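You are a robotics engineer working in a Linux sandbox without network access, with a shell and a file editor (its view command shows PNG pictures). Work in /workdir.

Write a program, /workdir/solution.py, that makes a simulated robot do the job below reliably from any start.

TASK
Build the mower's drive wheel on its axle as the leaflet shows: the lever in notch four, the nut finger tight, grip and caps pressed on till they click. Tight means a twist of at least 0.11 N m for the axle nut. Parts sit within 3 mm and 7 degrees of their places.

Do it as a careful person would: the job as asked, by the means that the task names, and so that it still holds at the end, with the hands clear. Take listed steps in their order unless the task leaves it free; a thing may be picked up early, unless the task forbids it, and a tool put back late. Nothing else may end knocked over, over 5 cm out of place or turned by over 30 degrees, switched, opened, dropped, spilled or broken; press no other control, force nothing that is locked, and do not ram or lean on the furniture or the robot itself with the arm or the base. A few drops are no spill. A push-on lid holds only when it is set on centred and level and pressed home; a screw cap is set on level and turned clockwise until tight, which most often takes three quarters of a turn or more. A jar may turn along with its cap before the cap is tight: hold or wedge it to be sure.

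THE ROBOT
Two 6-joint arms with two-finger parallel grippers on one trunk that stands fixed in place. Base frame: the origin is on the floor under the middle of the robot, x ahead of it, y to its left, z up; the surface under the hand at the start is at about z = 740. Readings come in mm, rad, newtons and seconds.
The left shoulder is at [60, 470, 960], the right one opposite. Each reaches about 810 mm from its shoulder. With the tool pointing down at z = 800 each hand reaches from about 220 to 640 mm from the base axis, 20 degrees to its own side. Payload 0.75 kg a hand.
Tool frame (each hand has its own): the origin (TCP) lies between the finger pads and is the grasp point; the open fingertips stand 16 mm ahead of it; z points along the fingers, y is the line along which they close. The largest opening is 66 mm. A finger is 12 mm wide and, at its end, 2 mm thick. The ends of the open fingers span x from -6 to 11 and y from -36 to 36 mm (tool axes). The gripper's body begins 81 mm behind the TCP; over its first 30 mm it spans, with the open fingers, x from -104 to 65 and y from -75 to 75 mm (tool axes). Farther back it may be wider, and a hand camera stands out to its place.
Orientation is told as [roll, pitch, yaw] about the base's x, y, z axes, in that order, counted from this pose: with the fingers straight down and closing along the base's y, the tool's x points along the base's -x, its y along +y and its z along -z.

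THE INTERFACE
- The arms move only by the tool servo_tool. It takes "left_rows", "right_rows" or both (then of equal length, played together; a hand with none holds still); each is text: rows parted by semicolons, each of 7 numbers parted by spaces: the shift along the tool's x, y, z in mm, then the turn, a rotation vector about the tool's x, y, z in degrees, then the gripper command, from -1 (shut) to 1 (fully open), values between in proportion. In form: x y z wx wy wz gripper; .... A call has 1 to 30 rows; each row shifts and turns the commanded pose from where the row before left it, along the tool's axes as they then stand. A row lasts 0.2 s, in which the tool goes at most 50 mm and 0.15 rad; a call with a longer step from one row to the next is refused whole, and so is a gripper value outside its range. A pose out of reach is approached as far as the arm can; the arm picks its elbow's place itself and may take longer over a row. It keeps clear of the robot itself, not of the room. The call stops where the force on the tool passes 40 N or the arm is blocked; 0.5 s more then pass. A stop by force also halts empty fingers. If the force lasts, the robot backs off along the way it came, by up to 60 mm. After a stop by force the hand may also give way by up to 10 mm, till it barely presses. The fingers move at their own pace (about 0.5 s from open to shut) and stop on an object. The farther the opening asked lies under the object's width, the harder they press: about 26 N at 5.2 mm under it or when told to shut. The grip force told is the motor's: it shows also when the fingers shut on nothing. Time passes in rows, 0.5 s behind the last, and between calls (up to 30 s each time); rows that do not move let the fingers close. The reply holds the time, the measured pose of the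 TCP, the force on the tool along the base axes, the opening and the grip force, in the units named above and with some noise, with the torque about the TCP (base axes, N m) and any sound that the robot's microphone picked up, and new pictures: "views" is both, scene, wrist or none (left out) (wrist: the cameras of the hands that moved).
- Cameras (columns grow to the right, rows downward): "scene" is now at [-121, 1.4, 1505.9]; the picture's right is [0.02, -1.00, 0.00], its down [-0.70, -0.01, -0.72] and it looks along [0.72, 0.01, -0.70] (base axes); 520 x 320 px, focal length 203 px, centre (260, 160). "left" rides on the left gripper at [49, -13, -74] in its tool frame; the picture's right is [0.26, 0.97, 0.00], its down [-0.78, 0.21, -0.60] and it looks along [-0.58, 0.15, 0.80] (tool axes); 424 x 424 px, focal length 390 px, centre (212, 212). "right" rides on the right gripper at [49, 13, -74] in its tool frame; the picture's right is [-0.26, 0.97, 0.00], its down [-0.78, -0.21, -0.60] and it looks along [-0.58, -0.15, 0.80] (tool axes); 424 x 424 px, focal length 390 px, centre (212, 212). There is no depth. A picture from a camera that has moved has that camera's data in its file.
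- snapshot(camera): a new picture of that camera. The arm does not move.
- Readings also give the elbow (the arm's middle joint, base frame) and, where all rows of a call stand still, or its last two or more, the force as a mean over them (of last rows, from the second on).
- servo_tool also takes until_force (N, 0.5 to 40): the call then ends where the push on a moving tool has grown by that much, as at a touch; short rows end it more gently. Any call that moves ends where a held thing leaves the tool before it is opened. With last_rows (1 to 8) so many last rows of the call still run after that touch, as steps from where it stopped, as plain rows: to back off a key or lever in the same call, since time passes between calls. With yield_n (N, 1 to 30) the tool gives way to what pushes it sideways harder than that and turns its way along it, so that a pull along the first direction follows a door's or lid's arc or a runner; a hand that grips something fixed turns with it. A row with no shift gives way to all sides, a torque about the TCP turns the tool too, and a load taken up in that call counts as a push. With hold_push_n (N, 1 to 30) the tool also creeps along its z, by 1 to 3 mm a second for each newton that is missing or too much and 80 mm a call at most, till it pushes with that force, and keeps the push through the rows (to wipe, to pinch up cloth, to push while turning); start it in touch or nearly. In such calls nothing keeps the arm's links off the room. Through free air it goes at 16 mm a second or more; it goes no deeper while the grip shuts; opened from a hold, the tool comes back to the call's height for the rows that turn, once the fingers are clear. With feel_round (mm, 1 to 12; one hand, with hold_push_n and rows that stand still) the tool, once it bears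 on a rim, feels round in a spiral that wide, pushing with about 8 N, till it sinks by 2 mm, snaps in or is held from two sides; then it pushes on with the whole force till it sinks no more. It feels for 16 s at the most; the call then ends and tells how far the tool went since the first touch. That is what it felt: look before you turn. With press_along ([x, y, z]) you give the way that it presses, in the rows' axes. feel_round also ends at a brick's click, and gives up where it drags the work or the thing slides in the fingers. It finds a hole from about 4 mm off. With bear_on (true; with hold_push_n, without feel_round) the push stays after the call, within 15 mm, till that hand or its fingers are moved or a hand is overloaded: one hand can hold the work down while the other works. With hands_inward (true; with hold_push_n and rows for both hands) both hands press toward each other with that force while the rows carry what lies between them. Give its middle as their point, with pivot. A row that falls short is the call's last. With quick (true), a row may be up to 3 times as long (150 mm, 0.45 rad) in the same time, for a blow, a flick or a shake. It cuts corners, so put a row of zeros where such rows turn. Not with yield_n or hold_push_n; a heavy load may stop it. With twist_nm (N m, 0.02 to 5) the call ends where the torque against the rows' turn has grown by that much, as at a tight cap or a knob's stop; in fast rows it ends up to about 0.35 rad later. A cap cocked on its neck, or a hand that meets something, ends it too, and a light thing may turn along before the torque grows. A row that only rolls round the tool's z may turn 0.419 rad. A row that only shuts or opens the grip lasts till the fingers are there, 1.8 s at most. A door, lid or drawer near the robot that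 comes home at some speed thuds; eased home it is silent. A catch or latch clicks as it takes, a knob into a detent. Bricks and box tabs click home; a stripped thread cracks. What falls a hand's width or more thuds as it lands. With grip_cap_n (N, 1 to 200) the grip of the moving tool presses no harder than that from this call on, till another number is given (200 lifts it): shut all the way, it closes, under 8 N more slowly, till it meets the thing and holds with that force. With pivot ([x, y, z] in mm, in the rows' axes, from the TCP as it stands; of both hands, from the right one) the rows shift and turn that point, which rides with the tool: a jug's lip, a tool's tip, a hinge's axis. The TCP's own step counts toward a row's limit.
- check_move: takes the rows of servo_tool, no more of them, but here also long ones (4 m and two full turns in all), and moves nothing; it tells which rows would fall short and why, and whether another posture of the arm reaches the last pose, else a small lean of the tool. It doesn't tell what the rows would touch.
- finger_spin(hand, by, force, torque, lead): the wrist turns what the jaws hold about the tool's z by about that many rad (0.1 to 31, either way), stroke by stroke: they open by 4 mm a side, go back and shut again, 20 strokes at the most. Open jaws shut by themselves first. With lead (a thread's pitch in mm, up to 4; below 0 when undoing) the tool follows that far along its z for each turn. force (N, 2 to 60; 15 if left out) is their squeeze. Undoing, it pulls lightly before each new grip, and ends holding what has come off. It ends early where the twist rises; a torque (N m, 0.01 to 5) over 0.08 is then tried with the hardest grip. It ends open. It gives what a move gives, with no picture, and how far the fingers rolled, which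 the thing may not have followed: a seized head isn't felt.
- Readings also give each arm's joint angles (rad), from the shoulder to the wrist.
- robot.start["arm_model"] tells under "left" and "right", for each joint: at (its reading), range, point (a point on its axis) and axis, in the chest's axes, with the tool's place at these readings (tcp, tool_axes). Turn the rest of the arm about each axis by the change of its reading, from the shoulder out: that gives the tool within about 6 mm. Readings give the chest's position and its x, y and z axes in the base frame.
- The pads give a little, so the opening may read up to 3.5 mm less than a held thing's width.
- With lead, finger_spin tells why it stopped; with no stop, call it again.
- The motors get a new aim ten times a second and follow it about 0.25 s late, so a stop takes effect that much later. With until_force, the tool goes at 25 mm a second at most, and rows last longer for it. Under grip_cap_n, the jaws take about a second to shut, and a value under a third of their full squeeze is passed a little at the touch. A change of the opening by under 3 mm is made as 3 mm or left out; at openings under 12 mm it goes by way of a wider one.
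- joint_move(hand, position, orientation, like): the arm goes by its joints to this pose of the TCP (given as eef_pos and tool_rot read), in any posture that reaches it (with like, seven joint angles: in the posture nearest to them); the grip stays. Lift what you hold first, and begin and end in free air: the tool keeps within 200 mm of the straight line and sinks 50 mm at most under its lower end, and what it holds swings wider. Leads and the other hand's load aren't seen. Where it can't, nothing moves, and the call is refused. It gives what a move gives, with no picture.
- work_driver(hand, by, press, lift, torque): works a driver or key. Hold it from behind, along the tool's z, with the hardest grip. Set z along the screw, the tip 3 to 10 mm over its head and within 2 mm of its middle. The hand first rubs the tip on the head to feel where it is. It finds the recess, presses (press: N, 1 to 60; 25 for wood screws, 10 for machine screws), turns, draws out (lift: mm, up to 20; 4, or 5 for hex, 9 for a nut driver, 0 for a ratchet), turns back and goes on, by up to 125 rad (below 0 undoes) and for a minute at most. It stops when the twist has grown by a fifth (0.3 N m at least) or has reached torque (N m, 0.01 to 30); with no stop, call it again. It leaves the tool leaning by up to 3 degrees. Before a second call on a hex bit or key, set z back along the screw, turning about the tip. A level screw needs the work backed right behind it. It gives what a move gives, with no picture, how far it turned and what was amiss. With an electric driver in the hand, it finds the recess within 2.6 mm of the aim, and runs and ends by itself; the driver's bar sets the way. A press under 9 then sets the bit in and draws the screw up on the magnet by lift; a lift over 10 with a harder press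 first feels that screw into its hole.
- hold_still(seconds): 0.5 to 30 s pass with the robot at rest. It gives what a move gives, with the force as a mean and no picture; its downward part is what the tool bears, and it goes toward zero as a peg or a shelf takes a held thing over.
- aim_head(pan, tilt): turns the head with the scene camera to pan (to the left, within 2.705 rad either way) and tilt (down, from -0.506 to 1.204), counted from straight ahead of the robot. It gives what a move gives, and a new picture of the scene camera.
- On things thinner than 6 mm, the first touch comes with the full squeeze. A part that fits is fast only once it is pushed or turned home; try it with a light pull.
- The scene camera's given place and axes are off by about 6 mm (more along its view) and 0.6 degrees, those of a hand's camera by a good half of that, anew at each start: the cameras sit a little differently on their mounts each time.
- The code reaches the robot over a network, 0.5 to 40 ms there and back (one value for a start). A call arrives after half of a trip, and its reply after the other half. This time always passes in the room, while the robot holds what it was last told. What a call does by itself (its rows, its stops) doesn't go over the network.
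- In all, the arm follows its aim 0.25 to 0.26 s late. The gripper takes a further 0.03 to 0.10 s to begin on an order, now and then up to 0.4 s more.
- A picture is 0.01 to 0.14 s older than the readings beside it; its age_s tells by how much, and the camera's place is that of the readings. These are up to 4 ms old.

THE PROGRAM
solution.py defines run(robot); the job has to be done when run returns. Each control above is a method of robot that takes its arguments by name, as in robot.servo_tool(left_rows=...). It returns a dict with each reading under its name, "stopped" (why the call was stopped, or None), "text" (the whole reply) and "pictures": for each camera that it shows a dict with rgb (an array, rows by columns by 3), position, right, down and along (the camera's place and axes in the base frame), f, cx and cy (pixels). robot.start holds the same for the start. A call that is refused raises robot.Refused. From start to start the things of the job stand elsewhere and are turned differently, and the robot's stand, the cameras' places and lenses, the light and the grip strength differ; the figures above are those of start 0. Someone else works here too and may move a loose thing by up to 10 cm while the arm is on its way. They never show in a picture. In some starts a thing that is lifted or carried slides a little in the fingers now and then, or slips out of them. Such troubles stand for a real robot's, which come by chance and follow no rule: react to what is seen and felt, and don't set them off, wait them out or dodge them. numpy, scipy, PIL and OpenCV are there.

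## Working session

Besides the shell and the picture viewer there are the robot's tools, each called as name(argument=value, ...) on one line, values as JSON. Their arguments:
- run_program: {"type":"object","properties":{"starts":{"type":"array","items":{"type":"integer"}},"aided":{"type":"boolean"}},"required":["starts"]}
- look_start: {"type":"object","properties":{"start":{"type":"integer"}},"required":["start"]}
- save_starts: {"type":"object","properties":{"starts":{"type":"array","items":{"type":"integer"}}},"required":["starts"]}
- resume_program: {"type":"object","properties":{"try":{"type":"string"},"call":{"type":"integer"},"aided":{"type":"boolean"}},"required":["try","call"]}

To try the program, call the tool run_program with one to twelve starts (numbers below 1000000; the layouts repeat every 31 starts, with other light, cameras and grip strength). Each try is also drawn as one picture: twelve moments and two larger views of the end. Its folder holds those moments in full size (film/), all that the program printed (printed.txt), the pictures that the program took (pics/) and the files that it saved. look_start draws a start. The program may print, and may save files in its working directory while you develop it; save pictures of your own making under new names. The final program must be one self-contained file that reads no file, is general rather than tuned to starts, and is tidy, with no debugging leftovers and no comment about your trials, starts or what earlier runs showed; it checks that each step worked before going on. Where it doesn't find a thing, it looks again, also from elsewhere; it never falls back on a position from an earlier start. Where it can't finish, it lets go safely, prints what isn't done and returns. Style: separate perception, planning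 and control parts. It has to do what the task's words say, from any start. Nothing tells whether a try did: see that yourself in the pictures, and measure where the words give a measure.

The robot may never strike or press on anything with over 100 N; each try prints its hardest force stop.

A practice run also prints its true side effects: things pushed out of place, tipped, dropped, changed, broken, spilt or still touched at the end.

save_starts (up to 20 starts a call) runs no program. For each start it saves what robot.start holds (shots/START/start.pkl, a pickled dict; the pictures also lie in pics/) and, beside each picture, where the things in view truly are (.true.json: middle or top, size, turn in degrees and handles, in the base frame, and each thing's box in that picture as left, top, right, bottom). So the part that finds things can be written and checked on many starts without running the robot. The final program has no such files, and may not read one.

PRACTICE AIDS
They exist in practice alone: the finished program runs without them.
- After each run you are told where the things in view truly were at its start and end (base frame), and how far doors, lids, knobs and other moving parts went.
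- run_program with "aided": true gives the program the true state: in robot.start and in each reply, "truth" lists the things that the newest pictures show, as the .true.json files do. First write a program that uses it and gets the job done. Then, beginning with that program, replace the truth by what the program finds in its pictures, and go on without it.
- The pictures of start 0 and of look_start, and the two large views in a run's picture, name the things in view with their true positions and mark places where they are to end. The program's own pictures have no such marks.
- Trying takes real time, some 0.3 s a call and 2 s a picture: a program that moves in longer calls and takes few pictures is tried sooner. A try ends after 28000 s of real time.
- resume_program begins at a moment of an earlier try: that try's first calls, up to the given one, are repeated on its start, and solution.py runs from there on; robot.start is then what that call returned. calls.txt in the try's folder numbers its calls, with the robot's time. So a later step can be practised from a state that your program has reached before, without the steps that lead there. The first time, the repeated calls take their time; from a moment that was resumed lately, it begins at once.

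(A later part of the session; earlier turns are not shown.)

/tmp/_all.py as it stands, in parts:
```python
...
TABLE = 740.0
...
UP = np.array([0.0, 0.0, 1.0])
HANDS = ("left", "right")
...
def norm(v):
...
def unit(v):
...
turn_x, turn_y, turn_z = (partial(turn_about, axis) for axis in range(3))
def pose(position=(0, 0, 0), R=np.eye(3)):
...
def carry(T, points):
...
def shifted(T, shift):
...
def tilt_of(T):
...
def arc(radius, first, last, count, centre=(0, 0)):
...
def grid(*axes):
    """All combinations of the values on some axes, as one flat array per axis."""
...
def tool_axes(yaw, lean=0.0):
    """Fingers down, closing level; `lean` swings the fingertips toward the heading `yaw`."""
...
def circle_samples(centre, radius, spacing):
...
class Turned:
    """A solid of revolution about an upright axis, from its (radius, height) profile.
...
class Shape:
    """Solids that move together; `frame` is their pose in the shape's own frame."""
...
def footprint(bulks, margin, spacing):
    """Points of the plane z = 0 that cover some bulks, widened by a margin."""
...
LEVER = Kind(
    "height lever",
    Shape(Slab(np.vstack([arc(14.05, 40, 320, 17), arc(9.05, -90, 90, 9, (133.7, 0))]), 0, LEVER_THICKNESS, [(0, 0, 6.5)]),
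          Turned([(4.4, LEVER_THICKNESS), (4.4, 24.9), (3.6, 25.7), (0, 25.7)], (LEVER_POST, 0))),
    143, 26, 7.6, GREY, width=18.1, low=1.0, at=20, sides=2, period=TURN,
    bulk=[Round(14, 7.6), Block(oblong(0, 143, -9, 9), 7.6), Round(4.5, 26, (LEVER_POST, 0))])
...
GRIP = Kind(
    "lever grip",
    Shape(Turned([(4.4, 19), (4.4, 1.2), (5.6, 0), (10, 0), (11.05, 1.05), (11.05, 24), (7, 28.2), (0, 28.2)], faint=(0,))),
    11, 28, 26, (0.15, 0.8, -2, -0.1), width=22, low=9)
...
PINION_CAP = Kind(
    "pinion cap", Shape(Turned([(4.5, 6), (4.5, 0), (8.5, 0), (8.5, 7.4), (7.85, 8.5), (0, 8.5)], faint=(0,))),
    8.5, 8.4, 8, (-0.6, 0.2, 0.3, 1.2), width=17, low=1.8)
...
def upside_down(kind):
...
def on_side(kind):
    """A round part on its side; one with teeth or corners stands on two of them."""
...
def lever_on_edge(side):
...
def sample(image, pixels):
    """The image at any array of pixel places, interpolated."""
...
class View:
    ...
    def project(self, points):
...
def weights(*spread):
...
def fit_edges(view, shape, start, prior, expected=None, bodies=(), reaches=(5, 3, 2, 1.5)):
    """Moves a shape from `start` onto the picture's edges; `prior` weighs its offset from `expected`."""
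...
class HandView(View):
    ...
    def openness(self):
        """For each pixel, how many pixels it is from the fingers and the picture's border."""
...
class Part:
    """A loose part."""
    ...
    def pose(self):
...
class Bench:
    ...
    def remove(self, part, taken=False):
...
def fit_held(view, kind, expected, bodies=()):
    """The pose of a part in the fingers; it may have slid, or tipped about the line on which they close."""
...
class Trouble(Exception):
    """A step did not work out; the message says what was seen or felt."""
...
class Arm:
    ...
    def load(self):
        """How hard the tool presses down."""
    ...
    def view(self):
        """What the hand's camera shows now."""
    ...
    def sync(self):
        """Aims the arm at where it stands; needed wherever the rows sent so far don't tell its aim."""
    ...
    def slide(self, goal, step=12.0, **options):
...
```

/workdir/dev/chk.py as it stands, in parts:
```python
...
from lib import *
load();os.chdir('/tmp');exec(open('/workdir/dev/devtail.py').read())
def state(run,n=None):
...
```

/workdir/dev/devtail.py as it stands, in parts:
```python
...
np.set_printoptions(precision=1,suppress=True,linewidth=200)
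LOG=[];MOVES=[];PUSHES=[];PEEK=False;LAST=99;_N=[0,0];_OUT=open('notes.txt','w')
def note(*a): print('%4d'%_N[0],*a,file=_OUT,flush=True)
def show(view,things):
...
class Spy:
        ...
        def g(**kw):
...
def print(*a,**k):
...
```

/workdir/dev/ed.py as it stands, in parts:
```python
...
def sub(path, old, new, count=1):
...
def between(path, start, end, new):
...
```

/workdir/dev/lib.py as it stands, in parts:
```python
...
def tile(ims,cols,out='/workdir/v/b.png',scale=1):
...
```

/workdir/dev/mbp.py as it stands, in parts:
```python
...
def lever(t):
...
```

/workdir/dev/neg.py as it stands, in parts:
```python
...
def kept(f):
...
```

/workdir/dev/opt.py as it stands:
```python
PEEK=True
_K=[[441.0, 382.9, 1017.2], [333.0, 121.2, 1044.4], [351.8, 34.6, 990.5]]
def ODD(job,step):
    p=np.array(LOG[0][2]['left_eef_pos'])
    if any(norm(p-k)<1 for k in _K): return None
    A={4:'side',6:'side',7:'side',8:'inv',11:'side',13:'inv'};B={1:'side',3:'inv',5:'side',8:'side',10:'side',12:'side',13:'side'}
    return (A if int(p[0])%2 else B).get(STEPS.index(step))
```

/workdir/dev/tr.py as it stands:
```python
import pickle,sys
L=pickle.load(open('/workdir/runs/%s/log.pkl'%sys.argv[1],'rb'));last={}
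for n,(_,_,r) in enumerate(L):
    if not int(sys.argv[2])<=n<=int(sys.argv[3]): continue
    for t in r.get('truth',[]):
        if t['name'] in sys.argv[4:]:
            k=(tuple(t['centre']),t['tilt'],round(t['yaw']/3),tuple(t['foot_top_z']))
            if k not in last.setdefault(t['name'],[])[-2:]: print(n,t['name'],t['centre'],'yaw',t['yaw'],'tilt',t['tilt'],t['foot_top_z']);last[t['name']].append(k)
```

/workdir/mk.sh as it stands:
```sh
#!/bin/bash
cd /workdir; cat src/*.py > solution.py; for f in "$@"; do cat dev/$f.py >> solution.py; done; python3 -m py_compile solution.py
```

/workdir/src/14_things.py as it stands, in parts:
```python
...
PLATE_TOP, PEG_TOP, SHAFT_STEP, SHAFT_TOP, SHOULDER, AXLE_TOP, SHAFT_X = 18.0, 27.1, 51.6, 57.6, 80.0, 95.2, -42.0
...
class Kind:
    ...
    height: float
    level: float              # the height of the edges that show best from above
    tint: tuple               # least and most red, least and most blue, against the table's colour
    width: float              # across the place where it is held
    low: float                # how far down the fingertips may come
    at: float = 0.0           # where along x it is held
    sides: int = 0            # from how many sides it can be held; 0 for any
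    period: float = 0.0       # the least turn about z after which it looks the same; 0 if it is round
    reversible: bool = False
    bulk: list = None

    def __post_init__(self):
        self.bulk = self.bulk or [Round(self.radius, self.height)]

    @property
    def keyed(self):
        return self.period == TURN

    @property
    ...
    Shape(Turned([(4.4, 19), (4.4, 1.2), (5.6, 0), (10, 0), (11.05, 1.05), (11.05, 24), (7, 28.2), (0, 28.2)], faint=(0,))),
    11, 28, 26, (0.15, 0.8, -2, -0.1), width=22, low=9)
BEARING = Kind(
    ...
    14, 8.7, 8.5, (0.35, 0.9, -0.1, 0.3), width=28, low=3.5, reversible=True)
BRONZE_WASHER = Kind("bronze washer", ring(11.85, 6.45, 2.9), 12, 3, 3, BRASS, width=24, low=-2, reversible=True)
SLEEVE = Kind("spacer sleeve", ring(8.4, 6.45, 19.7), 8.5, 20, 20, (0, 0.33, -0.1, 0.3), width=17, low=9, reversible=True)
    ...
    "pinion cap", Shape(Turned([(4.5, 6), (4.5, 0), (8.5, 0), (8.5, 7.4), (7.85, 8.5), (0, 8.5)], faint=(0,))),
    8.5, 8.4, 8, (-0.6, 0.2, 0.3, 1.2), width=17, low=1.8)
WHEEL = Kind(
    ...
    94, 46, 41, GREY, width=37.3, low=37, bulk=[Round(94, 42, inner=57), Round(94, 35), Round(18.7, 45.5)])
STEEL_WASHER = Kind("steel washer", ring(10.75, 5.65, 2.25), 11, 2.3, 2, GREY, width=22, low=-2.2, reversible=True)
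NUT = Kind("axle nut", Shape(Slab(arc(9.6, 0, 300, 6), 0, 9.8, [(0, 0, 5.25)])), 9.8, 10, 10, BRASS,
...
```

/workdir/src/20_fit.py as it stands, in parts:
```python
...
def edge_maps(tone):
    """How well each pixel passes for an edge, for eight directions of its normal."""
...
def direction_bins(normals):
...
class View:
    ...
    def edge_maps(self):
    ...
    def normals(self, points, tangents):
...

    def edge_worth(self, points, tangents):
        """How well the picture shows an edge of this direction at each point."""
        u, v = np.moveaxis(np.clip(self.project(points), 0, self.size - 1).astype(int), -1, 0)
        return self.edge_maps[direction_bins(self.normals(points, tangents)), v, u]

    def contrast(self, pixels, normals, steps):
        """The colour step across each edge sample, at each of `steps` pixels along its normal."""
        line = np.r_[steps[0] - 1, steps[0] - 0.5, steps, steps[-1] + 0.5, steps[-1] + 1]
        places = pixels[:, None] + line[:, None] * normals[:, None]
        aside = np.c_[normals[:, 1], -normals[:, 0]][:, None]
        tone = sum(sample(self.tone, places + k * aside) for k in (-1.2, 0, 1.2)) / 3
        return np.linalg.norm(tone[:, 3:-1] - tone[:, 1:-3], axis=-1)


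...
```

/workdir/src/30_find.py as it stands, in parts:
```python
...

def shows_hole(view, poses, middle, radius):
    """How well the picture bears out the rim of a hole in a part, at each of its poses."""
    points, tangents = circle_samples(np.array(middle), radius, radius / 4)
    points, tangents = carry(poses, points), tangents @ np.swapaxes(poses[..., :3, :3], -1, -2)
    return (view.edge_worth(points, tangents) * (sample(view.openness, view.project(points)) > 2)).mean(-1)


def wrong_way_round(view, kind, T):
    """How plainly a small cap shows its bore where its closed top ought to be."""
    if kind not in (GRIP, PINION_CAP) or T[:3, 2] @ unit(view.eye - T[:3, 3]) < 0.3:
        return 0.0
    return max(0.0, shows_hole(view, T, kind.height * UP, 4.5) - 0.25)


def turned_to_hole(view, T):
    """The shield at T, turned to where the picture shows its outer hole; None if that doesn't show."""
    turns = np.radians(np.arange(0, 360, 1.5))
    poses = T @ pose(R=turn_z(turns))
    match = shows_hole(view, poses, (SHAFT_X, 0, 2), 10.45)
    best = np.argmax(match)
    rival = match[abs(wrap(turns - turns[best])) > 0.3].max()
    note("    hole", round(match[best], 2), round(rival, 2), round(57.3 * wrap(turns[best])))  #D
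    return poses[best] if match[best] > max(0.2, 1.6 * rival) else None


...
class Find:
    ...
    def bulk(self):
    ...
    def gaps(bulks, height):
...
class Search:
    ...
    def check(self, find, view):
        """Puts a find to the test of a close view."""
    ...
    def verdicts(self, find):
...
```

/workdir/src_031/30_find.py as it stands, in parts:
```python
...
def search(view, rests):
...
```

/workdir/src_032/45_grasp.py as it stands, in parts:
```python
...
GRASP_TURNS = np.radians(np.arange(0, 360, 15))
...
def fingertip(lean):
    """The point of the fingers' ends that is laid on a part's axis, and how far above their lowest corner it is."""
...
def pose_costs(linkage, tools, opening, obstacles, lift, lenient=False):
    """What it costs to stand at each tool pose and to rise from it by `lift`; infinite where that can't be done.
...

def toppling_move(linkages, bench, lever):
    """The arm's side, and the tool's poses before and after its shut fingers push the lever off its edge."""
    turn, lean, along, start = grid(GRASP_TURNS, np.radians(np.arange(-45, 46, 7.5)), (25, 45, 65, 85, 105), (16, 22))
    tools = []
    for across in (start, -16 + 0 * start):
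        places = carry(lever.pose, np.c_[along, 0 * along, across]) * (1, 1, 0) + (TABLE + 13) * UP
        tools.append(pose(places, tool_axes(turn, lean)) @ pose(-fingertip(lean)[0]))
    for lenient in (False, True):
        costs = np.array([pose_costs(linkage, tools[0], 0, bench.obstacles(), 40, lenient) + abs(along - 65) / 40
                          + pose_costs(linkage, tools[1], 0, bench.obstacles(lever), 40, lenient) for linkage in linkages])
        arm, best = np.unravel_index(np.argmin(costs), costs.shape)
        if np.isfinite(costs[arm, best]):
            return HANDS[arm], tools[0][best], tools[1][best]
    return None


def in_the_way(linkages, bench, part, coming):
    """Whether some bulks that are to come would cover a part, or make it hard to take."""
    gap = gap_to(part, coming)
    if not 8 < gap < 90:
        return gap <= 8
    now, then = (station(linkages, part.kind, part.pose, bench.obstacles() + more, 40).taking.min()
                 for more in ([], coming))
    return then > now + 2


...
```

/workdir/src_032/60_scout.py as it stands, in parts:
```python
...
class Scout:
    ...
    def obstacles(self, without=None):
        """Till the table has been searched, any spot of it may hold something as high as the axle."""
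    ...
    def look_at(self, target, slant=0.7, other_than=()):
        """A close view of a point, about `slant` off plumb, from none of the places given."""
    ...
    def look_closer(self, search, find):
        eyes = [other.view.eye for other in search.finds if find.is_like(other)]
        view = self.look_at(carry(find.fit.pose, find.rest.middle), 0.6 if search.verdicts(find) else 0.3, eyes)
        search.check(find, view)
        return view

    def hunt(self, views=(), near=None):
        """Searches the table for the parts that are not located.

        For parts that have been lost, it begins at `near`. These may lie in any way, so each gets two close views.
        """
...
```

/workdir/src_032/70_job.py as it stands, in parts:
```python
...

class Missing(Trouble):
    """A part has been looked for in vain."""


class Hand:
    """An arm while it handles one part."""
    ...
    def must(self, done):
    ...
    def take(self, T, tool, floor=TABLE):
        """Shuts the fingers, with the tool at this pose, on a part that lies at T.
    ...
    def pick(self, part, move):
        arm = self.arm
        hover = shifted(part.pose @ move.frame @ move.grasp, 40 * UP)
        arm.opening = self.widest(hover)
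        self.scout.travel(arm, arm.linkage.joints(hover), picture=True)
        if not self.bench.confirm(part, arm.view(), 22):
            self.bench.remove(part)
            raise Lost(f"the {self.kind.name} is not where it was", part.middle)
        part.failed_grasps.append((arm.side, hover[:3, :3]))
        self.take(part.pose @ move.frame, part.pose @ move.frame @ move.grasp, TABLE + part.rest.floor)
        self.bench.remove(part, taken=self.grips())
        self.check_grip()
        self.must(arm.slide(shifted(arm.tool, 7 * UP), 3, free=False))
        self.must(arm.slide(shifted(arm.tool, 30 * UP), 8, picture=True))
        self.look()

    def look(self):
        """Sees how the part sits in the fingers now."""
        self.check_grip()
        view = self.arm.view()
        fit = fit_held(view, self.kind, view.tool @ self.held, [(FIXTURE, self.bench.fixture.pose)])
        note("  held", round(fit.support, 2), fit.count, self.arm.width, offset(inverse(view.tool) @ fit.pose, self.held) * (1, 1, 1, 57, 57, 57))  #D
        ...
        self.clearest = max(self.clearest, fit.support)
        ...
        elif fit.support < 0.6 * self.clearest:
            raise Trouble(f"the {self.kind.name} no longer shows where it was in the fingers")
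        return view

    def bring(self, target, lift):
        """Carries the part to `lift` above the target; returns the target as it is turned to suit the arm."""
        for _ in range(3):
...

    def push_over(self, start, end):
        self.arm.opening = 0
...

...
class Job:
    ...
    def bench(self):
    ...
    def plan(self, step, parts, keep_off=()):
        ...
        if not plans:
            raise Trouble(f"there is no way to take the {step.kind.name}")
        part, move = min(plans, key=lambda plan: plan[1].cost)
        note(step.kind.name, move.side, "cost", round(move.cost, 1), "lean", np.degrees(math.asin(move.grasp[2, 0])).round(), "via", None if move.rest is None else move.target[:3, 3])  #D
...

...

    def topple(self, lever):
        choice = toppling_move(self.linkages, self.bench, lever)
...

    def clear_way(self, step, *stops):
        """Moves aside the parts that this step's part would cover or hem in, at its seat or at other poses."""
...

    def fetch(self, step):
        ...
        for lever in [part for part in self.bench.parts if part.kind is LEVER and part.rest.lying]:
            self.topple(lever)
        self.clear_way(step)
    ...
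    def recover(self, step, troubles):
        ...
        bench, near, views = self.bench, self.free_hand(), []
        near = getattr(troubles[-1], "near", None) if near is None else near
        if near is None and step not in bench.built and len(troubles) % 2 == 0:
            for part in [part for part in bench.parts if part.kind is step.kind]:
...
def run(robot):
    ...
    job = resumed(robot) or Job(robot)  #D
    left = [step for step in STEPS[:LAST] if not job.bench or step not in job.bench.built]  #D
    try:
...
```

```bash
cd /workdir && head -12 dev/neg.py | cut -c1-300; cat > /tmp/h.py <<'E'
exec(open('/workdir/dev/neg.py').read().split("def tint_of")[0])
R={}
for f in sorted(glob.glob('/workdir/runs/03[12]_start*/keep/*_held.pkl')):
    d=pickle.load(open(f,'rb'))
    if d['kind'] not in ('lever grip','pinion cap') or not d['truth']: continue
    d,v=kept(f);k=GRIP if d['kind']=='lever grip' else PINION_CAP;fit=fit_held(v,k,d['expected']);T=fit.pose
    flip=abs(57.3*tilt_of(T)-d['truth']['tilt'])>90
    if 60<d['truth']['tilt']<120: continue
    R.setdefault((k.name,bool(flip)),[]).append((round(float(shows_hole(v,T,k.height*UP,4.5)),2),round(float(T[:3,2]@unit(v.eye-T[:3,3])),1)))
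for k,a in R.items(): print(k,len(a),sorted(a)[:3],sorted(a)[len(a)//2],sorted(a)[-6:])
E
python3 /tmp/h.py | head -c 3000
```

```text
exec(open('/workdir/dev/chk.py').read())
from multiprocessing import Pool
def kept(f):
    d=pickle.load(open(f,'rb'));v=HandView.__new__(HandView);View.__init__(v,d['pic'],d['camera'],[(finger_shape(d['opening']),d['tool'])]);v.tool=d['tool'];v.opening=d['opening']
    return d,v
def tint_of(view,kind,T,bodies):
    pixels = np.clip(view.project(carry(T, kind.shape.edges(T, view.eye, 3.0)[0])), 0, view.size)
    pixels = np.transpose(grid(*np.linspace(pixels.min(0), pixels.max(0), 24).T));rays=view.rays(pixels)
    depth=kind.shape.hit(T,view.eye,rays);ok=np.isfinite(depth)&(sample(view.openness,pixels)>2)
    for sh,B in bodies: ok&=sh.hit(B,view.eye,rays)>depth-1
    if ok.sum()<10: return np.array([9,9.])
    return chroma(sample(view.rgb,pixels[ok]).mean(0))-table_tint(view)
('lever grip', False) 35 [(0.02, 1.0), (0.02, 1.0), (0.02, 1.0)] (0.13, 0.0) [(0.71, 0.3), (0.71, 0.3), (0.71, 0.3), (0.73, 0.3), (0.75, 0.3), (0.75, 0.3)]
('pinion cap', False) 33 [(0.02, 1.0), (0.02, 1.0), (0.02, 1.0)] (0.07, 1.0) [(0.18, 0.3), (0.18, 1.0), (0.21, 0.3), (0.23, 0.9), (0.28, 0.3), (0.4, 0.3)]
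('lever grip', True) 190 [(0.13, 0.9), (0.14, 0.9), (0.14, 1.0)] (0.21, 0.9) [(0.3, 0.9), (0.3, 0.9), (0.31, 1.0), (0.31, 1.0), (0.32, 1.0), (0.33, 0.9)]
('pinion cap', True) 51 [(0.35, 0.9), (0.35, 0.9), (0.36, 0.8)] (0.39, 0.9) [(0.62, 0.9), (0.62, 0.9), (0.63, 0.9), (0.63, 0.9), (0.63, 1.0), (0.65, 0.9)]
```

```bash
cd /workdir && cat > /tmp/h.py <<'E'
exec(open('/workdir/dev/neg.py').read().split("def tint_of")[0])
R={}
pts=np.vstack([arc(r,0,330,12) for r in (1,2.5,4,6.3)])
for f in sorted(glob.glob('/workdir/runs/03[12]_start*/keep/*_held.pkl')+glob.glob('/workdir/runs/029_start*/keep/*_held.pkl')):
    d=pickle.load(open(f,'rb'))
    if d['kind'] not in ('lever grip','pinion cap') or not d['truth']: continue
    d,v=kept(f);k=GRIP if d['kind']=='lever grip' else PINION_CAP
    if len(R.get((k.name,True),[]))>60 and d['truth']['tilt']>120: continue
    fit=fit_held(v,k,d['expected']);T=fit.pose
    flip=abs(57.3*tilt_of(T)-d['truth']['tilt'])>90
    if 60<d['truth']['tilt']<120: flip='side'
    face=float(T[:3,2]@unit(v.eye-T[:3,3]))
    if face<.4: continue
    px=v.project(carry(T,np.c_[pts,np.full(len(pts),k.height)]));g=sample(v.rgb,px).mean(-1)[sample(v.openness,px)>1]
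    R.setdefault((k.name,flip),[]).append((round(float(g.std()/g.mean()),2),round(face,1),len(g)))
for k,a in R.items(): print(k,len(a),sorted(a)[:3],sorted(a)[len(a)//2],sorted(a)[-5:])
E
python3 /tmp/h.py | head -c 3000
```

```text
('lever grip', 'side') 30 [(0.01, 0.5, 48), (0.02, 0.5, 48), (0.02, 0.5, 48)] (0.05, 1.0, 48) [(0.12, 1.0, 48), (0.12, 1.0, 48), (0.18, 1.0, 48), (0.24, 1.0, 48), (0.37, 1.0, 48)]
('lever grip', False) 25 [(0.02, 1.0, 48), (0.02, 1.0, 48), (0.02, 1.0, 48)] (0.04, 1.0, 48) [(0.07, 1.0, 48), (0.07, 1.0, 48), (0.08, 1.0, 48), (0.09, 1.0, 48), (0.17, 1.0, 48)]
('pinion cap', False) 53 [(0.05, 1.0, 48), (0.06, 0.9, 48), (0.07, 1.0, 47)] (0.17, 1.0, 47) [(0.44, 0.9, 48), (0.55, 0.9, 48), (0.56, 1.0, 48), (0.58, 0.9, 48), (0.98, 1.0, 47)]
('lever grip', True) 61 [(0.37, 1.0, 47), (0.39, 0.9, 48), (0.41, 0.9, 47)] (0.79, 0.9, 46) [(0.95, 0.9, 48), (0.96, 0.9, 47), (0.97, 1.0, 47), (0.99, 0.9, 47), (1.02, 1.0, 47)]
('pinion cap', 'side') 8 [(0.28, 0.9, 48), (0.36, 0.8, 48), (0.38, 0.8, 48)] (0.41, 0.9, 48) [(0.39, 0.9, 48), (0.41, 0.9, 48), (0.42, 0.9, 48), (0.45, 0.9, 48), (0.59, 0.9, 48)]
('pinion cap', True) 49 [(0.42, 0.9, 48), (0.43, 1.0, 48), (0.44, 0.9, 48)] (0.61, 0.9, 48) [(0.71, 0.9, 48), (0.73, 0.8, 48), (0.74, 0.8, 48), (0.77, 0.8, 48), (0.78, 0.8, 48)]
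```

```bash
cd /workdir && cat > /tmp/h.py <<'E'
exec(open('/workdir/dev/neg.py').read().split("def tint_of")[0])
R={}
BORE=Shape(Turned([(4.5,0),(0,0)]))
for f in sorted(glob.glob('/workdir/runs/03[12]_start*/keep/*_held.pkl')+glob.glob('/workdir/runs/029_start*/keep/*_held.pkl')):
    d=pickle.load(open(f,'rb'))
    if d['kind'] not in ('lever grip','pinion cap') or not d['truth']: continue
    d,v=kept(f);k=GRIP if d['kind']=='lever grip' else PINION_CAP
    if len(R.get((k.name,True),[]))>40 and d['truth']['tilt']>120: continue
    fit=fit_held(v,k,d['expected']);T=fit.pose
    flip=abs(57.3*tilt_of(T)-d['truth']['tilt'])>90
    if 60<d['truth']['tilt']<120: flip='side'
    face=float(T[:3,2]@unit(v.eye-T[:3,3]))
    if face<.5: continue
    b=fit_edges(v,BORE,T@pose(k.height*UP),weights(1,1,1,.05,.05,.05),reaches=(6,3,1.5))
    R.setdefault((k.name,flip),[]).append((round(b.support,2),round(face,1),b.count))
for k,a in R.items(): print(k,len(a),sorted(a)[:3],sorted(a)[len(a)//2],sorted(a)[-5:])
E
python3 /tmp/h.py | head -c 3000
```

```text
('lever grip', 'side') 22 [(0.02, 1.0, 42), (0.03, 0.9, 39), (0.03, 1.0, 43)] (0.12, 1.0, 41) [(0.15, 1.0, 44), (0.36, 0.5, 36), (0.37, 0.6, 39), (0.4, 0.5, 38), (0.43, 0.5, 36)]
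('lever grip', False) 25 [(0.02, 0.9, 39), (0.02, 1.0, 38), (0.02, 1.0, 39)] (0.03, 1.0, 43) [(0.06, 1.0, 40), (0.06, 1.0, 41), (0.06, 1.0, 43), (0.07, 1.0, 43), (0.08, 1.0, 46)]
('pinion cap', False) 53 [(0.01, 1.0, 39), (0.01, 1.0, 40), (0.02, 1.0, 36)] (0.06, 1.0, 36) [(0.13, 1.0, 36), (0.14, 0.9, 37), (0.15, 1.0, 37), (0.2, 1.0, 39), (0.21, 0.9, 37)]
('lever grip', True) 41 [(0.19, 0.9, 45), (0.27, 0.9, 44), (0.29, 0.9, 44)] (0.33, 0.9, 45) [(0.39, 1.0, 46), (0.42, 0.9, 45), (0.43, 0.9, 45), (0.43, 0.9, 45), (0.46, 0.9, 45)]
('pinion cap', 'side') 8 [(0.18, 0.9, 37), (0.55, 0.8, 38), (0.57, 0.9, 38)] (0.59, 0.8, 38) [(0.58, 0.9, 38), (0.59, 0.8, 38), (0.59, 0.9, 38), (0.64, 0.9, 38), (0.65, 0.9, 39)]
('pinion cap', True) 41 [(0.68, 0.9, 38), (0.69, 0.9, 38), (0.75, 0.8, 38)] (0.8, 0.9, 38) [(0.85, 0.9, 38), (0.85, 0.9, 38), (0.86, 0.8, 38), (0.86, 0.9, 38), (0.87, 0.8, 38)]
```

```bash
cd /workdir && cat > /tmp/e.py <<'E'
exec(open('/workdir/dev/ed.py').read())
between('src/30_find.py','def shows_hole(view, poses','    best = np.argmax(match)','''def wrong_way_round(view, kind, T):
    """How plainly a small cap shows the mouth of its bore where its closed top ought to be."""
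    if not kind.mouth or T[:3, 2] @ unit(view.eye - T[:3, 3]) < 0.65:
        return 0.0
    mouth = Shape(Turned([(kind.mouth, kind.height), (0, kind.height)]))
    return max(0.0, fit_edges(view, mouth, T, weights(1, 1, 1, 0.02, 0.02, 0.02), reaches=(6, 3, 1.5)).support - 0.3)


def turned_to_hole(view, T):
    """The shield at T, turned to where the picture shows its outer hole; None if that doesn't show."""
    turns = np.radians(np.arange(0, 360, 1.5))
    poses = T @ pose(R=turn_z(turns))
    points, tangents = circle_samples(np.array([SHAFT_X, 0, 2]), 10.45, 2.7)
    points, tangents = carry(poses, points), tangents @ np.swapaxes(poses[:, :3, :3], 1, 2)
    u, v = np.moveaxis(np.clip(view.project(points), 0, view.size - 1).astype(int), -1, 0)
    match = (view.edge_maps[direction_bins(view.normals(points, tangents)), v, u] * (view.openness[v, u] > 2)).mean(1)
''')
between('src/20_fit.py','    def edge_worth(self','    def contrast(self','')
sub('src/14_things.py','''    reversible: bool = False
''','''    reversible: bool = False
    mouth: float = 0.0        # the radius of the bore's mouth, where that alone tells a cap's ends apart
''')
sub('src/14_things.py','width=22, low=9)','width=22, low=9, mouth=5.6)')
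sub('src/14_things.py','width=17, low=1.8)','width=17, low=1.8, mouth=4.5)')
sub('src/14_things.py','width=24, low=-2,','width=24, low=-3.5,')
sub('src/14_things.py','width=22, low=-2.2,','width=22, low=-4,')
E
python3 /tmp/e.py; sed -i 's/b=fit_edges(v,BORE.*/b=Fit(T,wrong_way_round(v,k,T))/' /tmp/h.py; python3 /tmp/h.py | head -c 3000; python3 dev/odd.py 4 9 10 11
```

```text
('lever grip', 'side') 22 [(0.0, 0.5, 0), (0.0, 0.5, 0), (0.0, 0.5, 0)] (0.0, 1.0, 0) [(0.0, 1.0, 0), (0.0, 1.0, 0), (0.0, 1.0, 0), (0.02, 1.0, 0), (0.05, 1.0, 0)]
('lever grip', False) 25 [(0.0, 0.9, 0), (0.0, 1.0, 0), (0.0, 1.0, 0)] (0.0, 1.0, 0) [(0.0, 1.0, 0), (0.0, 1.0, 0), (0.0, 1.0, 0), (0.0, 1.0, 0), (0.0, 1.0, 0)]
('pinion cap', False) 53 [(0.0, 0.9, 0), (0.0, 0.9, 0), (0.0, 0.9, 0)] (0.0, 1.0, 0) [(0.0, 1.0, 0), (0.0, 1.0, 0), (0.0, 1.0, 0), (0.0, 1.0, 0), (0.0, 1.0, 0)]
('lever grip', True) 41 [(0.01, 0.9, 0), (0.05, 0.9, 0), (0.07, 0.9, 0)] (0.13, 1.0, 0) [(0.19, 0.9, 0), (0.19, 0.9, 0), (0.19, 1.0, 0), (0.22, 0.9, 0), (0.23, 1.0, 0)]
('pinion cap', 'side') 8 [(0.0, 0.9, 0), (0.22, 0.8, 0), (0.25, 0.9, 0)] (0.29, 0.8, 0) [(0.27, 0.9, 0), (0.29, 0.8, 0), (0.3, 0.9, 0), (0.31, 0.9, 0), (0.32, 0.9, 0)]
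('pinion cap', True) 41 [(0.34, 0.9, 0), (0.35, 0.9, 0), (0.37, 0.8, 0)] (0.45, 0.8, 0) [(0.52, 0.9, 0), (0.52, 0.9, 0), (0.53, 0.8, 0), (0.53, 0.9, 0), (0.53, 0.9, 0)]
4 ('032_start63', 991) pinion cap
   [('inv', 0.54, 0.44, 0), ('up', 0.5, 0.5, 0), ('side', 0.84, 0.84, -46)] false []
    check side [0.73, 0.84, 0.76]
    check inv [0.47, 0.54, 0.47]
9 ('032_start62', 280) lever grip
   [('up', 0.48, 0.64, 0), ('side', 0.57, 0.37, -162), ('inv', 0.69, 0.67, 0)] false []
    check inv [0.67, 0.69, 0.67, 0.69, 0.68]
    check side [0.0, 0.0, 0.0, 0.58, 0.0]
10 ('032_start65', 234) lever grip
   [('up', 0.53, 0.72, 0), ('side', 0.65, 0.56, -169), ('inv', 0.75, 0.75, 0)] false []
    check inv [0.69, 0.74, 0.69, 0.73, 0.73]
    check side [0.0, 0.65, 0.0, 0.0, 0.61]
11 ('032_start69', 256) lever grip
   [('up', 0.5, 0.75, 0), ('side', 0.6, 0.6, -5), ('inv', 0.83, 0.83, 0)] false []
    check inv [0.75, 0.71, 0.71, 0.83]
    check side [0.0, 0.0, 0.0, 0.6]
```

```bash
cd /workdir && cat > /tmp/e.py <<'E'
exec(open('/workdir/dev/ed.py').read())
between('src/45_grasp.py','def toppling_move(','def in_the_way(','''def best_push(linkages, bench, part, starts, ends, wishes):
    """The arm's side, and the tool's poses for the best of some pushes with shut fingers; None if none can be made."""
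    turn, lean, push = grid(GRASP_TURNS, np.radians(np.arange(-45, 46, 7.5)), range(len(starts)))
    first, last = (pose(places[push], tool_axes(turn, lean)) @ pose(-fingertip(lean)[0]) for places in (starts, ends))
    for lenient in (False, True):
        costs = np.array([pose_costs(linkage, first, 0, bench.obstacles(), 40, lenient) + wishes[push]
                          + pose_costs(linkage, last, 0, bench.obstacles(part), 40, lenient) for linkage in linkages])
        arm, best = np.unravel_index(np.argmin(costs), costs.shape)
        if np.isfinite(costs[arm, best]):
            return HANDS[arm], first[best], last[best]
    return None


def toppling_push(linkages, bench, lever):
    """The push that takes the lever off its edge."""
    along, start = grid((25, 45, 65, 85, 105), (16, 22))
    starts, ends = (carry(lever.pose, np.c_[along, 0 * along, across]) * (1, 1, 0) + (TABLE + 13) * UP
                    for across in (start, -16 + 0 * start))
    return best_push(linkages, bench, lever, starts, ends, abs(along - 65) / 40)


def freeing_push(linkages, bench, part):
    """The push that takes a part toward more room and better reach, and keeps it on the table."""
    middle, outline = part.middle * (1, 1, 0), carry(part.mark.pose, footprint(part.rest.bulk, 0, 4.0))
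    ways = np.pad(arc(1, 0, 345, 24), ((0, 0), (0, 1)))
    behind = middle + ways * ((outline - middle) @ ways.T).min(0)[:, None] + (TABLE + part.rest.floor + 4) * UP
    places = outline + ways[:, None, None] * np.array([0, 10, 25, 40])[:, None, None] + (part.rest.floor + 3) * UP
    room = np.min([bulk.gaps(places).min(-1) for bulk in bench.obstacles(part)], axis=0)
    off_table = cKDTree(bench.cells[bench.is_table, :2]).query((middle + 80 * ways)[:, :2])[0] > bench.CELL
    out = np.min([np.linalg.norm((middle + 25 * ways - linkage.shoulder)[:, :2], axis=1) for linkage in linkages], axis=0)
    wishes = 0.1 * np.maximum(out, 550) - 0.3 * np.minimum(room[:, 2], 25) + 8 * off_table
    wishes[room.min(1) < np.minimum(room[:, 0], 3) - 1.5] = np.inf
    return best_push(linkages, bench, part, np.vstack([behind - 8 * ways, behind - 13 * ways]),
                     np.tile(behind + 25 * ways, (2, 1)), np.tile(wishes, 2))


def way_out(kind, T, obstacles):
    """The shortest level shift that takes a part from under whatever overhangs it."""
    outline = carry(T, footprint(kind.bulk, -2, 8.0))
    shifts = [np.zeros(3)] + [np.r_[way, 0] for length in (10, 20, 30, 45) for way in arc(length, 0, 330, 12)]
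    return next((shift for shift in shifts if all(bulk.gaps(outline + shift).min() > 0 for bulk in obstacles)), shifts[0])


''')
sub('src/70_job.py','''class Missing(Trouble):''','''class Stuck(Trouble):
    """A part lies so that the fingers can't take it."""

    def __init__(self, part):
        super().__init__(f"there is no way to take the {part.kind.name}")
        self.part = part


class Missing(Trouble):''')
sub('src/70_job.py','''            raise Trouble(f"there is no way to take the {step.kind.name}")
        part, move''','''            raise Stuck(parts[0])
        part, move''')
between('src/70_job.py','    def topple(self, lever):','    def clear_way(','''    def nudge(self, part):
        """Pushes a part that can't be taken as it lies, and finds it again."""
        plan = toppling_push if part.kind is LEVER and part.rest.lying else freeing_push
        choice = plan(self.linkages, self.bench, part)
        if choice is None:
            raise Trouble(f"there is no way to push the {part.kind.name} free")
        self.hand = Hand(self.scout, choice[0], part.kind)
        self.hand.push_along(*choice[1:])
        self.hand = None
        self.bench.remove(part)
        self.scout.hunt(near=part.middle)

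''')
sub('src/70_job.py','self.topple(lever)','self.nudge(lever)')
sub('src/70_job.py','def push_over(self','def push_along(self')
sub('src/70_job.py','''        near = getattr(troubles[-1], "near", None) if near is None else near
''','''        if isinstance(troubles[-1], Stuck) and len(troubles) % 2:
            self.nudge(troubles[-1].part)
            return
        near = getattr(troubles[-1], "near", None) if near is None else near
''')
sub('src/70_job.py','''        self.take(part.pose @ move.frame, part.pose @ move.frame @ move.grasp, TABLE + part.rest.floor)
''','''        T = part.pose @ move.frame
        self.take(T, shifted(T @ move.grasp, -2 * UP * (abs(T[2, 2]) < 0.5)), TABLE + part.rest.floor)
''')
sub('src/70_job.py','''        self.must(arm.slide(shifted(arm.tool, 30 * UP), 8, picture=True))
''','''        aside = way_out(self.kind, self.part_pose, self.bench.obstacles()) * self.kind.wide
        if aside.any():
            self.must(arm.slide(shifted(arm.tool, aside), 4, free=False))
        self.must(arm.slide(shifted(arm.tool, 30 * UP), 8, picture=True))
''')
sub('src/70_job.py','''            raise Trouble(f"the {self.kind.name} no longer shows where it was in the fingers")
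''','''            raise Trouble(f"the {self.kind.name} no longer shows where it was in the fingers")
        if wrong_way_round(view, self.kind, view.tool @ self.held) > 0.12:
            self.held = self.held @ upside_down(self.kind).frame
            raise Trouble(f"the {self.kind.name} is the wrong way round in the fingers")
''')
sub('src/60_scout.py','''        view = self.look_at(carry(find.fit.pose, find.rest.middle), 0.6 if search.verdicts(find) else 0.3, eyes)
        search.check(find, view)
''','''        try:
            view = self.look_at(carry(find.fit.pose, find.rest.middle), 0.6 if search.verdicts(find) else 0.3, eyes)
        except Trouble:
            view = find.view
            search.checks.append((find, 0.0))
        else:
            search.check(find, view)
''')
E
python3 /tmp/e.py; cat > /tmp/m.py <<'E'
__name__='x'
exec(open('/workdir/dev/map.py').read())
for run,n,kind,P,h in (('032_start66',251,GRIP,(429.5,132,0),-134),('032_start65',974,PINION_CAP,(640,-166.6,0),90)):
    s=state(run,n);b=s.bench;lk=[a.linkage for a in s.rig.arms.values()]
    for p in [p for p in b.parts if p.kind is kind]: b.remove(p)
    p=Part(on_side(kind),pose(P,turn_z(math.radians(h))));b.parts.append(p);t=time.time()
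    r=freeing_push(lk,b,p);print(time.time()-t,r and (r[0],r[1][:3,3],r[2][:3,3]-r[1][:3,3],r[1][:3,2]))
s=state('031_start43',60);b=s.bench;lk=[a.linkage for a in s.rig.arms.values()]
for p in [p for p in b.parts if p.kind is LEVER]: b.remove(p)
p=Part(lever_on_edge(1),pose((560,-240,0),turn_z(-.5)));b.parts.append(p);r=toppling_push(lk,b,p);print(r and (r[0],r[1][:3,3],r[2][:3,3]-r[1][:3,3],r[1][:3,2]))
E
python3 /tmp/m.py
```

```text
9.379158973693848 ('left', array([422.7, 101.3, 758.8]), array([ 0., 38.,  0.]), array([ 0.4, -0. , -0.9]))
1.146984338760376 ('right', array([ 654.7, -182.6,  761.2]), array([-26.9,  26.9,   0. ]), array([ 0.3,  0.2, -0.9]))
('right', array([ 602.4, -283.7,  767.8]), array([18.2, 33.3,  0. ]), array([ 0.3, -0.2, -0.9]))
```

```bash
cd /workdir; python3 - <<'E'
exec(open('/workdir/dev/ed.py').read())
sub('/workdir/src/70_job.py','''not in job.bench.built]  #D''','''not in job.bench.built][:MOST]  #D''')
sub('/workdir/dev/devtail.py','LAST=99;','LAST=99;MOST=99;')
E
grep -n "CHECKPOINT\|PRINT" runs/032_start68/notes.txt | head -8; grep "CHECKPOINT\|PRINT" runs/032_start72/notes.txt | tail -12 | cut -c1-100;  grep "CHECKPOINT\|PRINT" runs/031_start43/notes.txt | head -5; printf 'PEEK=True\nMOST=1\nRESUME=["032_start66","032_start68","032_start72","031_start43"]\n' > dev/opt.py; ./mk.sh devtail opt; python3 dev/names.py
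```

```text
69:  53 CHECKPOINT height lever
109:  98 CHECKPOINT bronze bushing
158: 157 CHECKPOINT dust shield
162: 159 PRINT the dust shield is not where it was
189: 181 PRINT the dust shield no longer shows where it was in the fingers
191: 185 PRINT the dust shield no longer shows where it was in the fingers
193: 188 PRINT the dust shield no longer shows where it was in the fingers
195: 191 PRINT the dust shield no longer shows where it was in the fingers
 373 CHECKPOINT spacer sleeve
 426 CHECKPOINT pinion gear
 460 CHECKPOINT pinion cap
 509 CHECKPOINT drive wheel
 596 CHECKPOINT ball bearing
 664 CHECKPOINT steel washer
 674 PRINT the steel washer is not in the fingers, which stand at 0 mm
 693 PRINT the steel washer is not in the fingers, which stand at 0 mm
 716 PRINT the steel washer is not in the fingers, which stand at 0 mm
 742 PRINT the steel washer is not in the fingers, which stand at 2 mm
 783 PRINT the steel washer is not where it was
 810 PRINT the steel washer is not found
  60 CHECKPOINT height lever
  74 PRINT the height lever is not in the fingers, which stand at 0 mm
 169 PRINT the height lever is not found
 273 PRINT the height lever is not found
 392 PRINT the height lever is not found
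unused globals ['_ty']
unused methods []
```

resume_program(try="032_start66", call=251, aided=true)

```text
start 66: the program ran to its end; ended at 819 s after 143 calls; force stops 0; side effects: none; picture: runs/033_start66/film.png
truly, at the start (base frame, mm): bronze bushing middle [333.0, -542.0, 748.0], turned 86.0 degrees; height lever middle [594.0, -380.0, 753.0], turned 87.0 degrees; dust shield middle [453.0, -412.0, 747.0], turned -65.0 degrees; bronze washer middle [305.0, -400.0, 755.0], turned -90.0 degrees; pinion gear middle [328.0, -147.0, 747.0], turned -111.0 degrees; ball bearing middle [351.0, 126.0, 744.0], turned 32.0 degrees; ball bearing middle [367.0, 254.0, 744.0], turned 99.0 degrees; spacer sleeve middle [360.0, 315.0, 750.0], turned -3.0 degrees; drive wheel middle [534.0, 113.0, 763.0], turned 112.0 degrees; steel washer middle [300.0, 255.0, 755.0], turned -90.0 degrees; lever grip middle [495.0, -285.0, 751.0], turned -37.0 degrees; pinion cap middle [286.0, -335.0, 744.0], turned -6.0 degrees; axle nut middle [499.0, 310.0, 745.0], turned -140.0 degrees; hub cap middle [304.0, -5.0, 758.0], turned -120.0 degrees
truly, at the end (base frame, mm): bronze bushing middle [450.0, -73.0, 766.0], turned -36.0 degrees; height lever middle [433.0, -177.0, 771.0], turned -105.0 degrees; dust shield middle [450.0, -114.0, 773.0], turned -89.0 degrees; bronze washer middle [305.0, -400.0, 755.0], turned -90.0 degrees; pinion gear middle [328.0, -147.0, 747.0], turned -111.0 degrees; ball bearing middle [351.0, 126.0, 744.0], turned 32.0 degrees; ball bearing middle [367.0, 254.0, 744.0], turned 99.0 degrees; spacer sleeve middle [360.0, 315.0, 750.0], turned -3.0 degrees; drive wheel middle [534.0, 113.0, 763.0], turned 112.0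 degrees; lever grip middle [415.0, -242.0, 780.0], turned 3.0 degrees; pinion cap middle [286.0, -335.0, 744.0], turned -6.0 degrees; hub cap middle [304.0, -5.0, 758.0], turned -120.0 degrees; crank gear middle [500.0, -720.0, 751.0], turned -55.0 degrees; sump cover middle [352.0, -814.0, 766.0], turned -90.0 degrees
the lever grip is not found
there is no way to take the lever grip
there is no way to take the lever grip
there is no way to take the lever grip
there is no way to take the lever grip
The wheel is built.
```

resume_program(try="031_start43", call=60, aided=true)

```text
start 43: the program ran to its end; ended at 279 s after 58 calls; force stops 0; side effects: none; picture: runs/034_start43/film.png
truly, at the start (base frame, mm): bronze bushing middle [318.0, -2.0, 748.0], turned -113.0 degrees; height lever middle [635.0, -302.0, 753.0], turned -17.0 degrees; dust shield middle [422.0, -341.0, 747.0], turned -107.0 degrees; pinion gear middle [350.0, -217.0, 747.0], turned 155.0 degrees; ball bearing middle [293.0, -182.0, 744.0], turned -113.0 degrees; ball bearing middle [324.0, 323.0, 744.0], turned -4.0 degrees; spacer sleeve middle [285.0, 134.0, 750.0], turned 170.0 degrees; drive wheel middle [491.0, 176.0, 763.0], turned -21.0 degrees; lever grip middle [427.0, -218.0, 751.0], turned -179.0 degrees; axle nut middle [461.0, 358.0, 745.0], turned 164.0 degrees; hub cap middle [510.0, -20.0, 758.0], turned 29.0 degrees
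truly, at the end (base frame, mm): height lever middle [382.0, -77.0, 771.0], turned -106.0 degrees; dust shield middle [422.0, -341.0, 747.0], turned -107.0 degrees; pinion gear middle [350.0, -217.0, 747.0], turned 155.0 degrees; ball bearing middle [293.0, -182.0, 744.0], turned -113.0 degrees; ball bearing middle [324.0, 323.0, 744.0], turned -4.0 degrees; spacer sleeve middle [285.0, 134.0, 750.0], turned 170.0 degrees; drive wheel middle [491.0, 176.0, 763.0], turned -21.0 degrees; lever grip middle [427.0, -218.0, 751.0], turned -179.0 degrees; pinion cap middle [388.0, -526.0, 744.0], turned -70.0 degrees; axle nut middle [461.0, 358.0, 745.0], turned 164.0 degrees; hub cap middle [510.0, -20.0, 758.0], turned 29.0 degrees; crank gear middle [450.0, -620.0, 751.0], turned -55.0 degrees; sump cover middle [302.0, -714.0, 766.0], turned -90.0 degrees; camshaft middle [470.0, -710.0, 784.0], turned -140.0 degrees; drive pulley middle [525.0, -615.0, 749.0], turned -90.0 degrees
the height lever is not in the fingers, which stand at 0 mm
The wheel is built.
```

resume_program(try="032_start68", call=157, aided=true)

```text
start 68: the program ran to its end; ended at 405 s after 53 calls; force stops 0; side effects: none; picture: runs/035_start68/film.png
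truly, at the start (base frame, mm): height lever middle [497.0, -496.0, 753.0], turned -87.0 degrees; dust shield middle [374.0, -333.0, 747.0], turned 70.0 degrees; pinion gear middle [428.0, -592.0, 747.0], turned -58.0 degrees; ball bearing middle [234.0, 105.0, 744.0], turned 121.0 degrees; spacer sleeve middle [399.0, 16.0, 750.0], turned 153.0 degrees; drive wheel middle [492.0, 206.0, 763.0], turned 144.0 degrees; lever grip middle [492.0, -330.0, 751.0], turned -167.0 degrees; hub cap middle [511.0, -101.0, 758.0], turned -88.0 degrees
truly, at the end (base frame, mm): height lever middle [383.0, -177.0, 771.0], turned -106.0 degrees; dust shield middle [400.0, -115.0, 773.0], turned -90.0 degrees; pinion gear middle [428.0, -592.0, 747.0], turned -58.0 degrees; ball bearing middle [234.0, 105.0, 744.0], turned 121.0 degrees; spacer sleeve middle [399.0, 16.0, 750.0], turned 153.0 degrees; drive wheel middle [492.0, 206.0, 763.0], turned 144.0 degrees; lever grip middle [492.0, -330.0, 751.0], turned -167.0 degrees; pinion cap middle [274.0, -448.0, 744.0], turned 39.0 degrees; hub cap middle [511.0, -101.0, 758.0], turned -88.0 degrees; crank gear middle [450.0, -720.0, 751.0], turned -55.0 degrees; sump cover middle [302.0, -814.0, 766.0], turned -90.0 degrees; drive pulley middle [525.0, -715.0, 749.0], turned -90.0 degrees
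the dust shield is not where it was
The wheel is built.
```

```bash
cd /workdir && grep -v "  hunt\|line up\|   lower\| aim \|rivals\|press\|true" runs/033_start66/notes.txt | sed 's/  */ /g' | cut -c1-110 | head -24; python3 dev/tr.py 033_start66 0 400 "lever grip" | head -12; python3 dev/tr.py 034_start43 0 400 "height lever" | head -14;  python3 dev/tr.py 035_start68 0 40 "dust shield" "height lever" | head -14
```

```text
 251 resume /workdir/runs/032_start66/state_251.pkl 0.0 [array([0. , 0.2, 0.1]), array([-0.1, 0.1, -0.2])]
 251 CHECKPOINT lever grip
 251 PRINT the lever grip is not found
 254 fixture 0.72 346 [ 0. 0.2 -0. -0. 0. -0.1]
 254 built lever grip 0.09 0.09 147 [ 0. 0. -0.4 1.5 -0.1 -0. ]
 254 TRUTH [428.0, 136.0, 751.0] yaw 136.0 tilt 90 z -2.0
 256 fixture 0.81 353 [-0.1 0.1 -0. -0. -0. -0.1]
 256 built lever grip 0.13 0.13 106 [ 0. 0. 0.9 0.2 0. -0. ]
 256 TRUTH [428.0, 136.0, 751.0] yaw 136.0 tilt 90 z -2.0
 258 fixture 0.76 378 [-0.1 0.4 -0. -0. 0. -0. ]
 258 built lever grip 0.25 0.25 145 [0.1 0. 0.7 0.6 2. 0. ]
 258 TRUTH [428.0, 136.0, 751.0] yaw 136.0 tilt 90 z -2.0
 268 closer lever grip [-1. 46.] [ 300.6 -402. ] 0.53 0.29
 270 closer lever grip [ 0. 11.] [ 220. -380.5] 0.58 0.0
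 276 closer lever grip [ 0. 11.] [431.7 132. ] 0.79 0.74
 278 closer lever grip [ 0. 11.] [431.7 132. ] 0.79 0.63
 278 found lever grip 0.79 [ 0. 11.] [431.7 132. 753. ] -134
 278 PRINT there is no way to take the lever grip
 282 closer lever grip [ 0. 11.] [428.2 131.8] 0.56 0.63
 284 closer lever grip [ 0. 11.] [429.3 132.2] 0.63 0.61
 284 found lever grip 0.63 [ 0. 11.] [429.3 132.2 753. ] -134
 284 PRINT there is no way to take the lever grip
 296 closer lever grip [ 0. 11.] [427.2 157.3] 0.64 0.67
 298 closer lever grip [ 0. 11.] [428.2 158.1] 0.67 0.66
0 lever grip [428.0, 136.0, 751.0] yaw 136.0 tilt 90 [738.0, 764.0]
40 lever grip [426.0, 161.0, 751.0] yaw 148.0 tilt 88 [737.0, 765.0]
41 lever grip [427.0, 162.0, 751.0] yaw 149.0 tilt 88 [737.0, 765.0]
60 lever grip [428.0, 185.0, 751.0] yaw 149.0 tilt 88 [737.0, 765.0]
61 lever grip [428.0, 186.0, 751.0] yaw 149.0 tilt 88 [737.0, 765.0]
76 lever grip [429.0, 186.0, 751.0] yaw 150.0 tilt 88 [737.0, 766.0]
77 lever grip [431.0, 185.0, 757.0] yaw 150.0 tilt 88 [743.0, 772.0]
78 lever grip [432.0, 185.0, 788.0] yaw 150.0 tilt 88 [773.0, 802.0]
79 lever grip [432.0, 185.0, 788.0] yaw 150.0 tilt 88 [773.0, 803.0]
80 lever grip [385.0, 48.0, 778.0] yaw -179.0 tilt 90 [763.0, 792.0]
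81 lever grip [385.0, 48.0, 756.0] yaw -179.0 tilt 90 [742.0, 770.0]
82 lever grip [385.0, 49.0, 751.0] yaw -179.0 tilt 90 [737.0, 765.0]
0 height lever [635.0, -302.0, 753.0] yaw -17.0 tilt 0 [740.0, 766.0]
8 height lever [635.0, -301.0, 753.0] yaw -18.0 tilt 0 [740.0, 766.0]
9 height lever [635.0, -302.0, 757.0] yaw -18.0 tilt 0 [744.0, 770.0]
10 height lever [633.0, -302.0, 781.0] yaw -18.0 tilt 1 [767.0, 795.0]
11 height lever [633.0, -302.0, 782.0] yaw -18.0 tilt 1 [768.0, 795.0]
12 height lever [608.0, -298.0, 753.0] yaw -11.0 tilt 0 [740.0, 766.0]
30 height lever [608.0, -299.0, 753.0] yaw -10.0 tilt 0 [740.0, 766.0]
31 height lever [608.0, -299.0, 759.0] yaw -10.0 tilt 0 [745.0, 772.0]
32 height lever [607.0, -299.0, 786.0] yaw -10.0 tilt 0 [772.0, 799.0]
33 height lever [607.0, -299.0, 787.0] yaw -10.0 tilt 0 [773.0, 800.0]
34 height lever [402.0, -93.0, 863.0] yaw -100.0 tilt 3 [846.0, 879.0]
35 height lever [382.0, -79.0, 862.0] yaw -106.0 tilt 2 [846.0, 879.0]
36 height lever [382.0, -79.0, 862.0] yaw -106.0 tilt 2 [846.0, 878.0]
37 height lever [381.0, -78.0, 866.0] yaw -107.0 tilt 2 [851.0, 882.0]
0 height lever [383.0, -177.0, 771.0] yaw -106.0 tilt 0 [758.0, 784.0]
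0 dust shield [374.0, -333.0, 747.0] yaw 70.0 tilt 0 [740.0, 755.0]
2 dust shield [335.0, -291.0, 747.0] yaw 73.0 tilt 0 [740.0, 755.0]
20 dust shield [336.0, -289.0, 747.0] yaw 73.0 tilt 0 [740.0, 755.0]
21 dust shield [336.0, -289.0, 754.0] yaw 73.0 tilt 0 [746.0, 761.0]
22 dust shield [316.0, -289.0, 753.0] yaw 74.0 tilt 0 [746.0, 761.0]
23 dust shield [315.0, -288.0, 783.0] yaw 74.0 tilt 0 [775.0, 791.0]
24 dust shield [316.0, -288.0, 783.0] yaw 74.0 tilt 0 [776.0, 791.0]
25 dust shield [390.0, -158.0, 852.0] yaw -131.0 tilt 5 [838.0, 867.0]
26 dust shield [399.0, -116.0, 860.0] yaw -90.0 tilt 0 [853.0, 868.0]
27 dust shield [399.0, -115.0, 852.0] yaw -90.0 tilt 0 [844.0, 860.0]
28 dust shield [399.0, -115.0, 845.0] yaw -90.0 tilt 0 [836.0, 853.0]
29 dust shield [400.0, -114.0, 844.0] yaw -91.0 tilt 1 [836.0, 852.0]
30 dust shield [400.0, -115.0, 843.0] yaw -90.0 tilt 0 [836.0, 851.0]
```

```bash
cd /workdir && python3 - <<'E'
import pickle
L=pickle.load(open('/workdir/runs/031_start43/log.pkl','rb'))
for n in (78,79,80,81,82): print(n,L[n][0],list(L[n][1])[:2],L[n][2]['clock'],L[n][2]['right_eef_pos'],L[n][2]['left_eef_pos'])
c=L[80][2]['clock']
open('/workdir/dev/opt.py','w').write('''PEEK=True
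MOST=1
RESUME=["032_start72"]
FORCE=[("031_start43/state_60",80,%s,"bench.remove([p for p in bench.parts if p.kind is LEVER][0]);[a.sync() for a in job.rig.arms.values()];job.scout.busy='right';job.scout.hunt(near=np.array([610,-270,740.]))")]
'''%c)
E
./mk.sh devtail opt
```

```text
78 joint_move ['hand', 'position'] 201.1 [584.5, -267.5, 860.9] [264.9, 468.6, 975.0]
79 servo_tool ['right_rows', 'views'] 204.6 [494.3, -398.5, 954.9] [264.8, 468.6, 974.9]
80 joint_move ['hand', 'position'] 205.9 [494.0, -398.9, 955.2] [264.7, 468.6, 974.9]
81 servo_tool ['right_rows', 'views'] 208.2 [389.2, -284.5, 954.4] [264.7, 468.6, 974.8]
82 joint_move ['hand', 'position'] 209.4 [389.0, -284.6, 954.4] [264.7, 468.6, 974.8]
```

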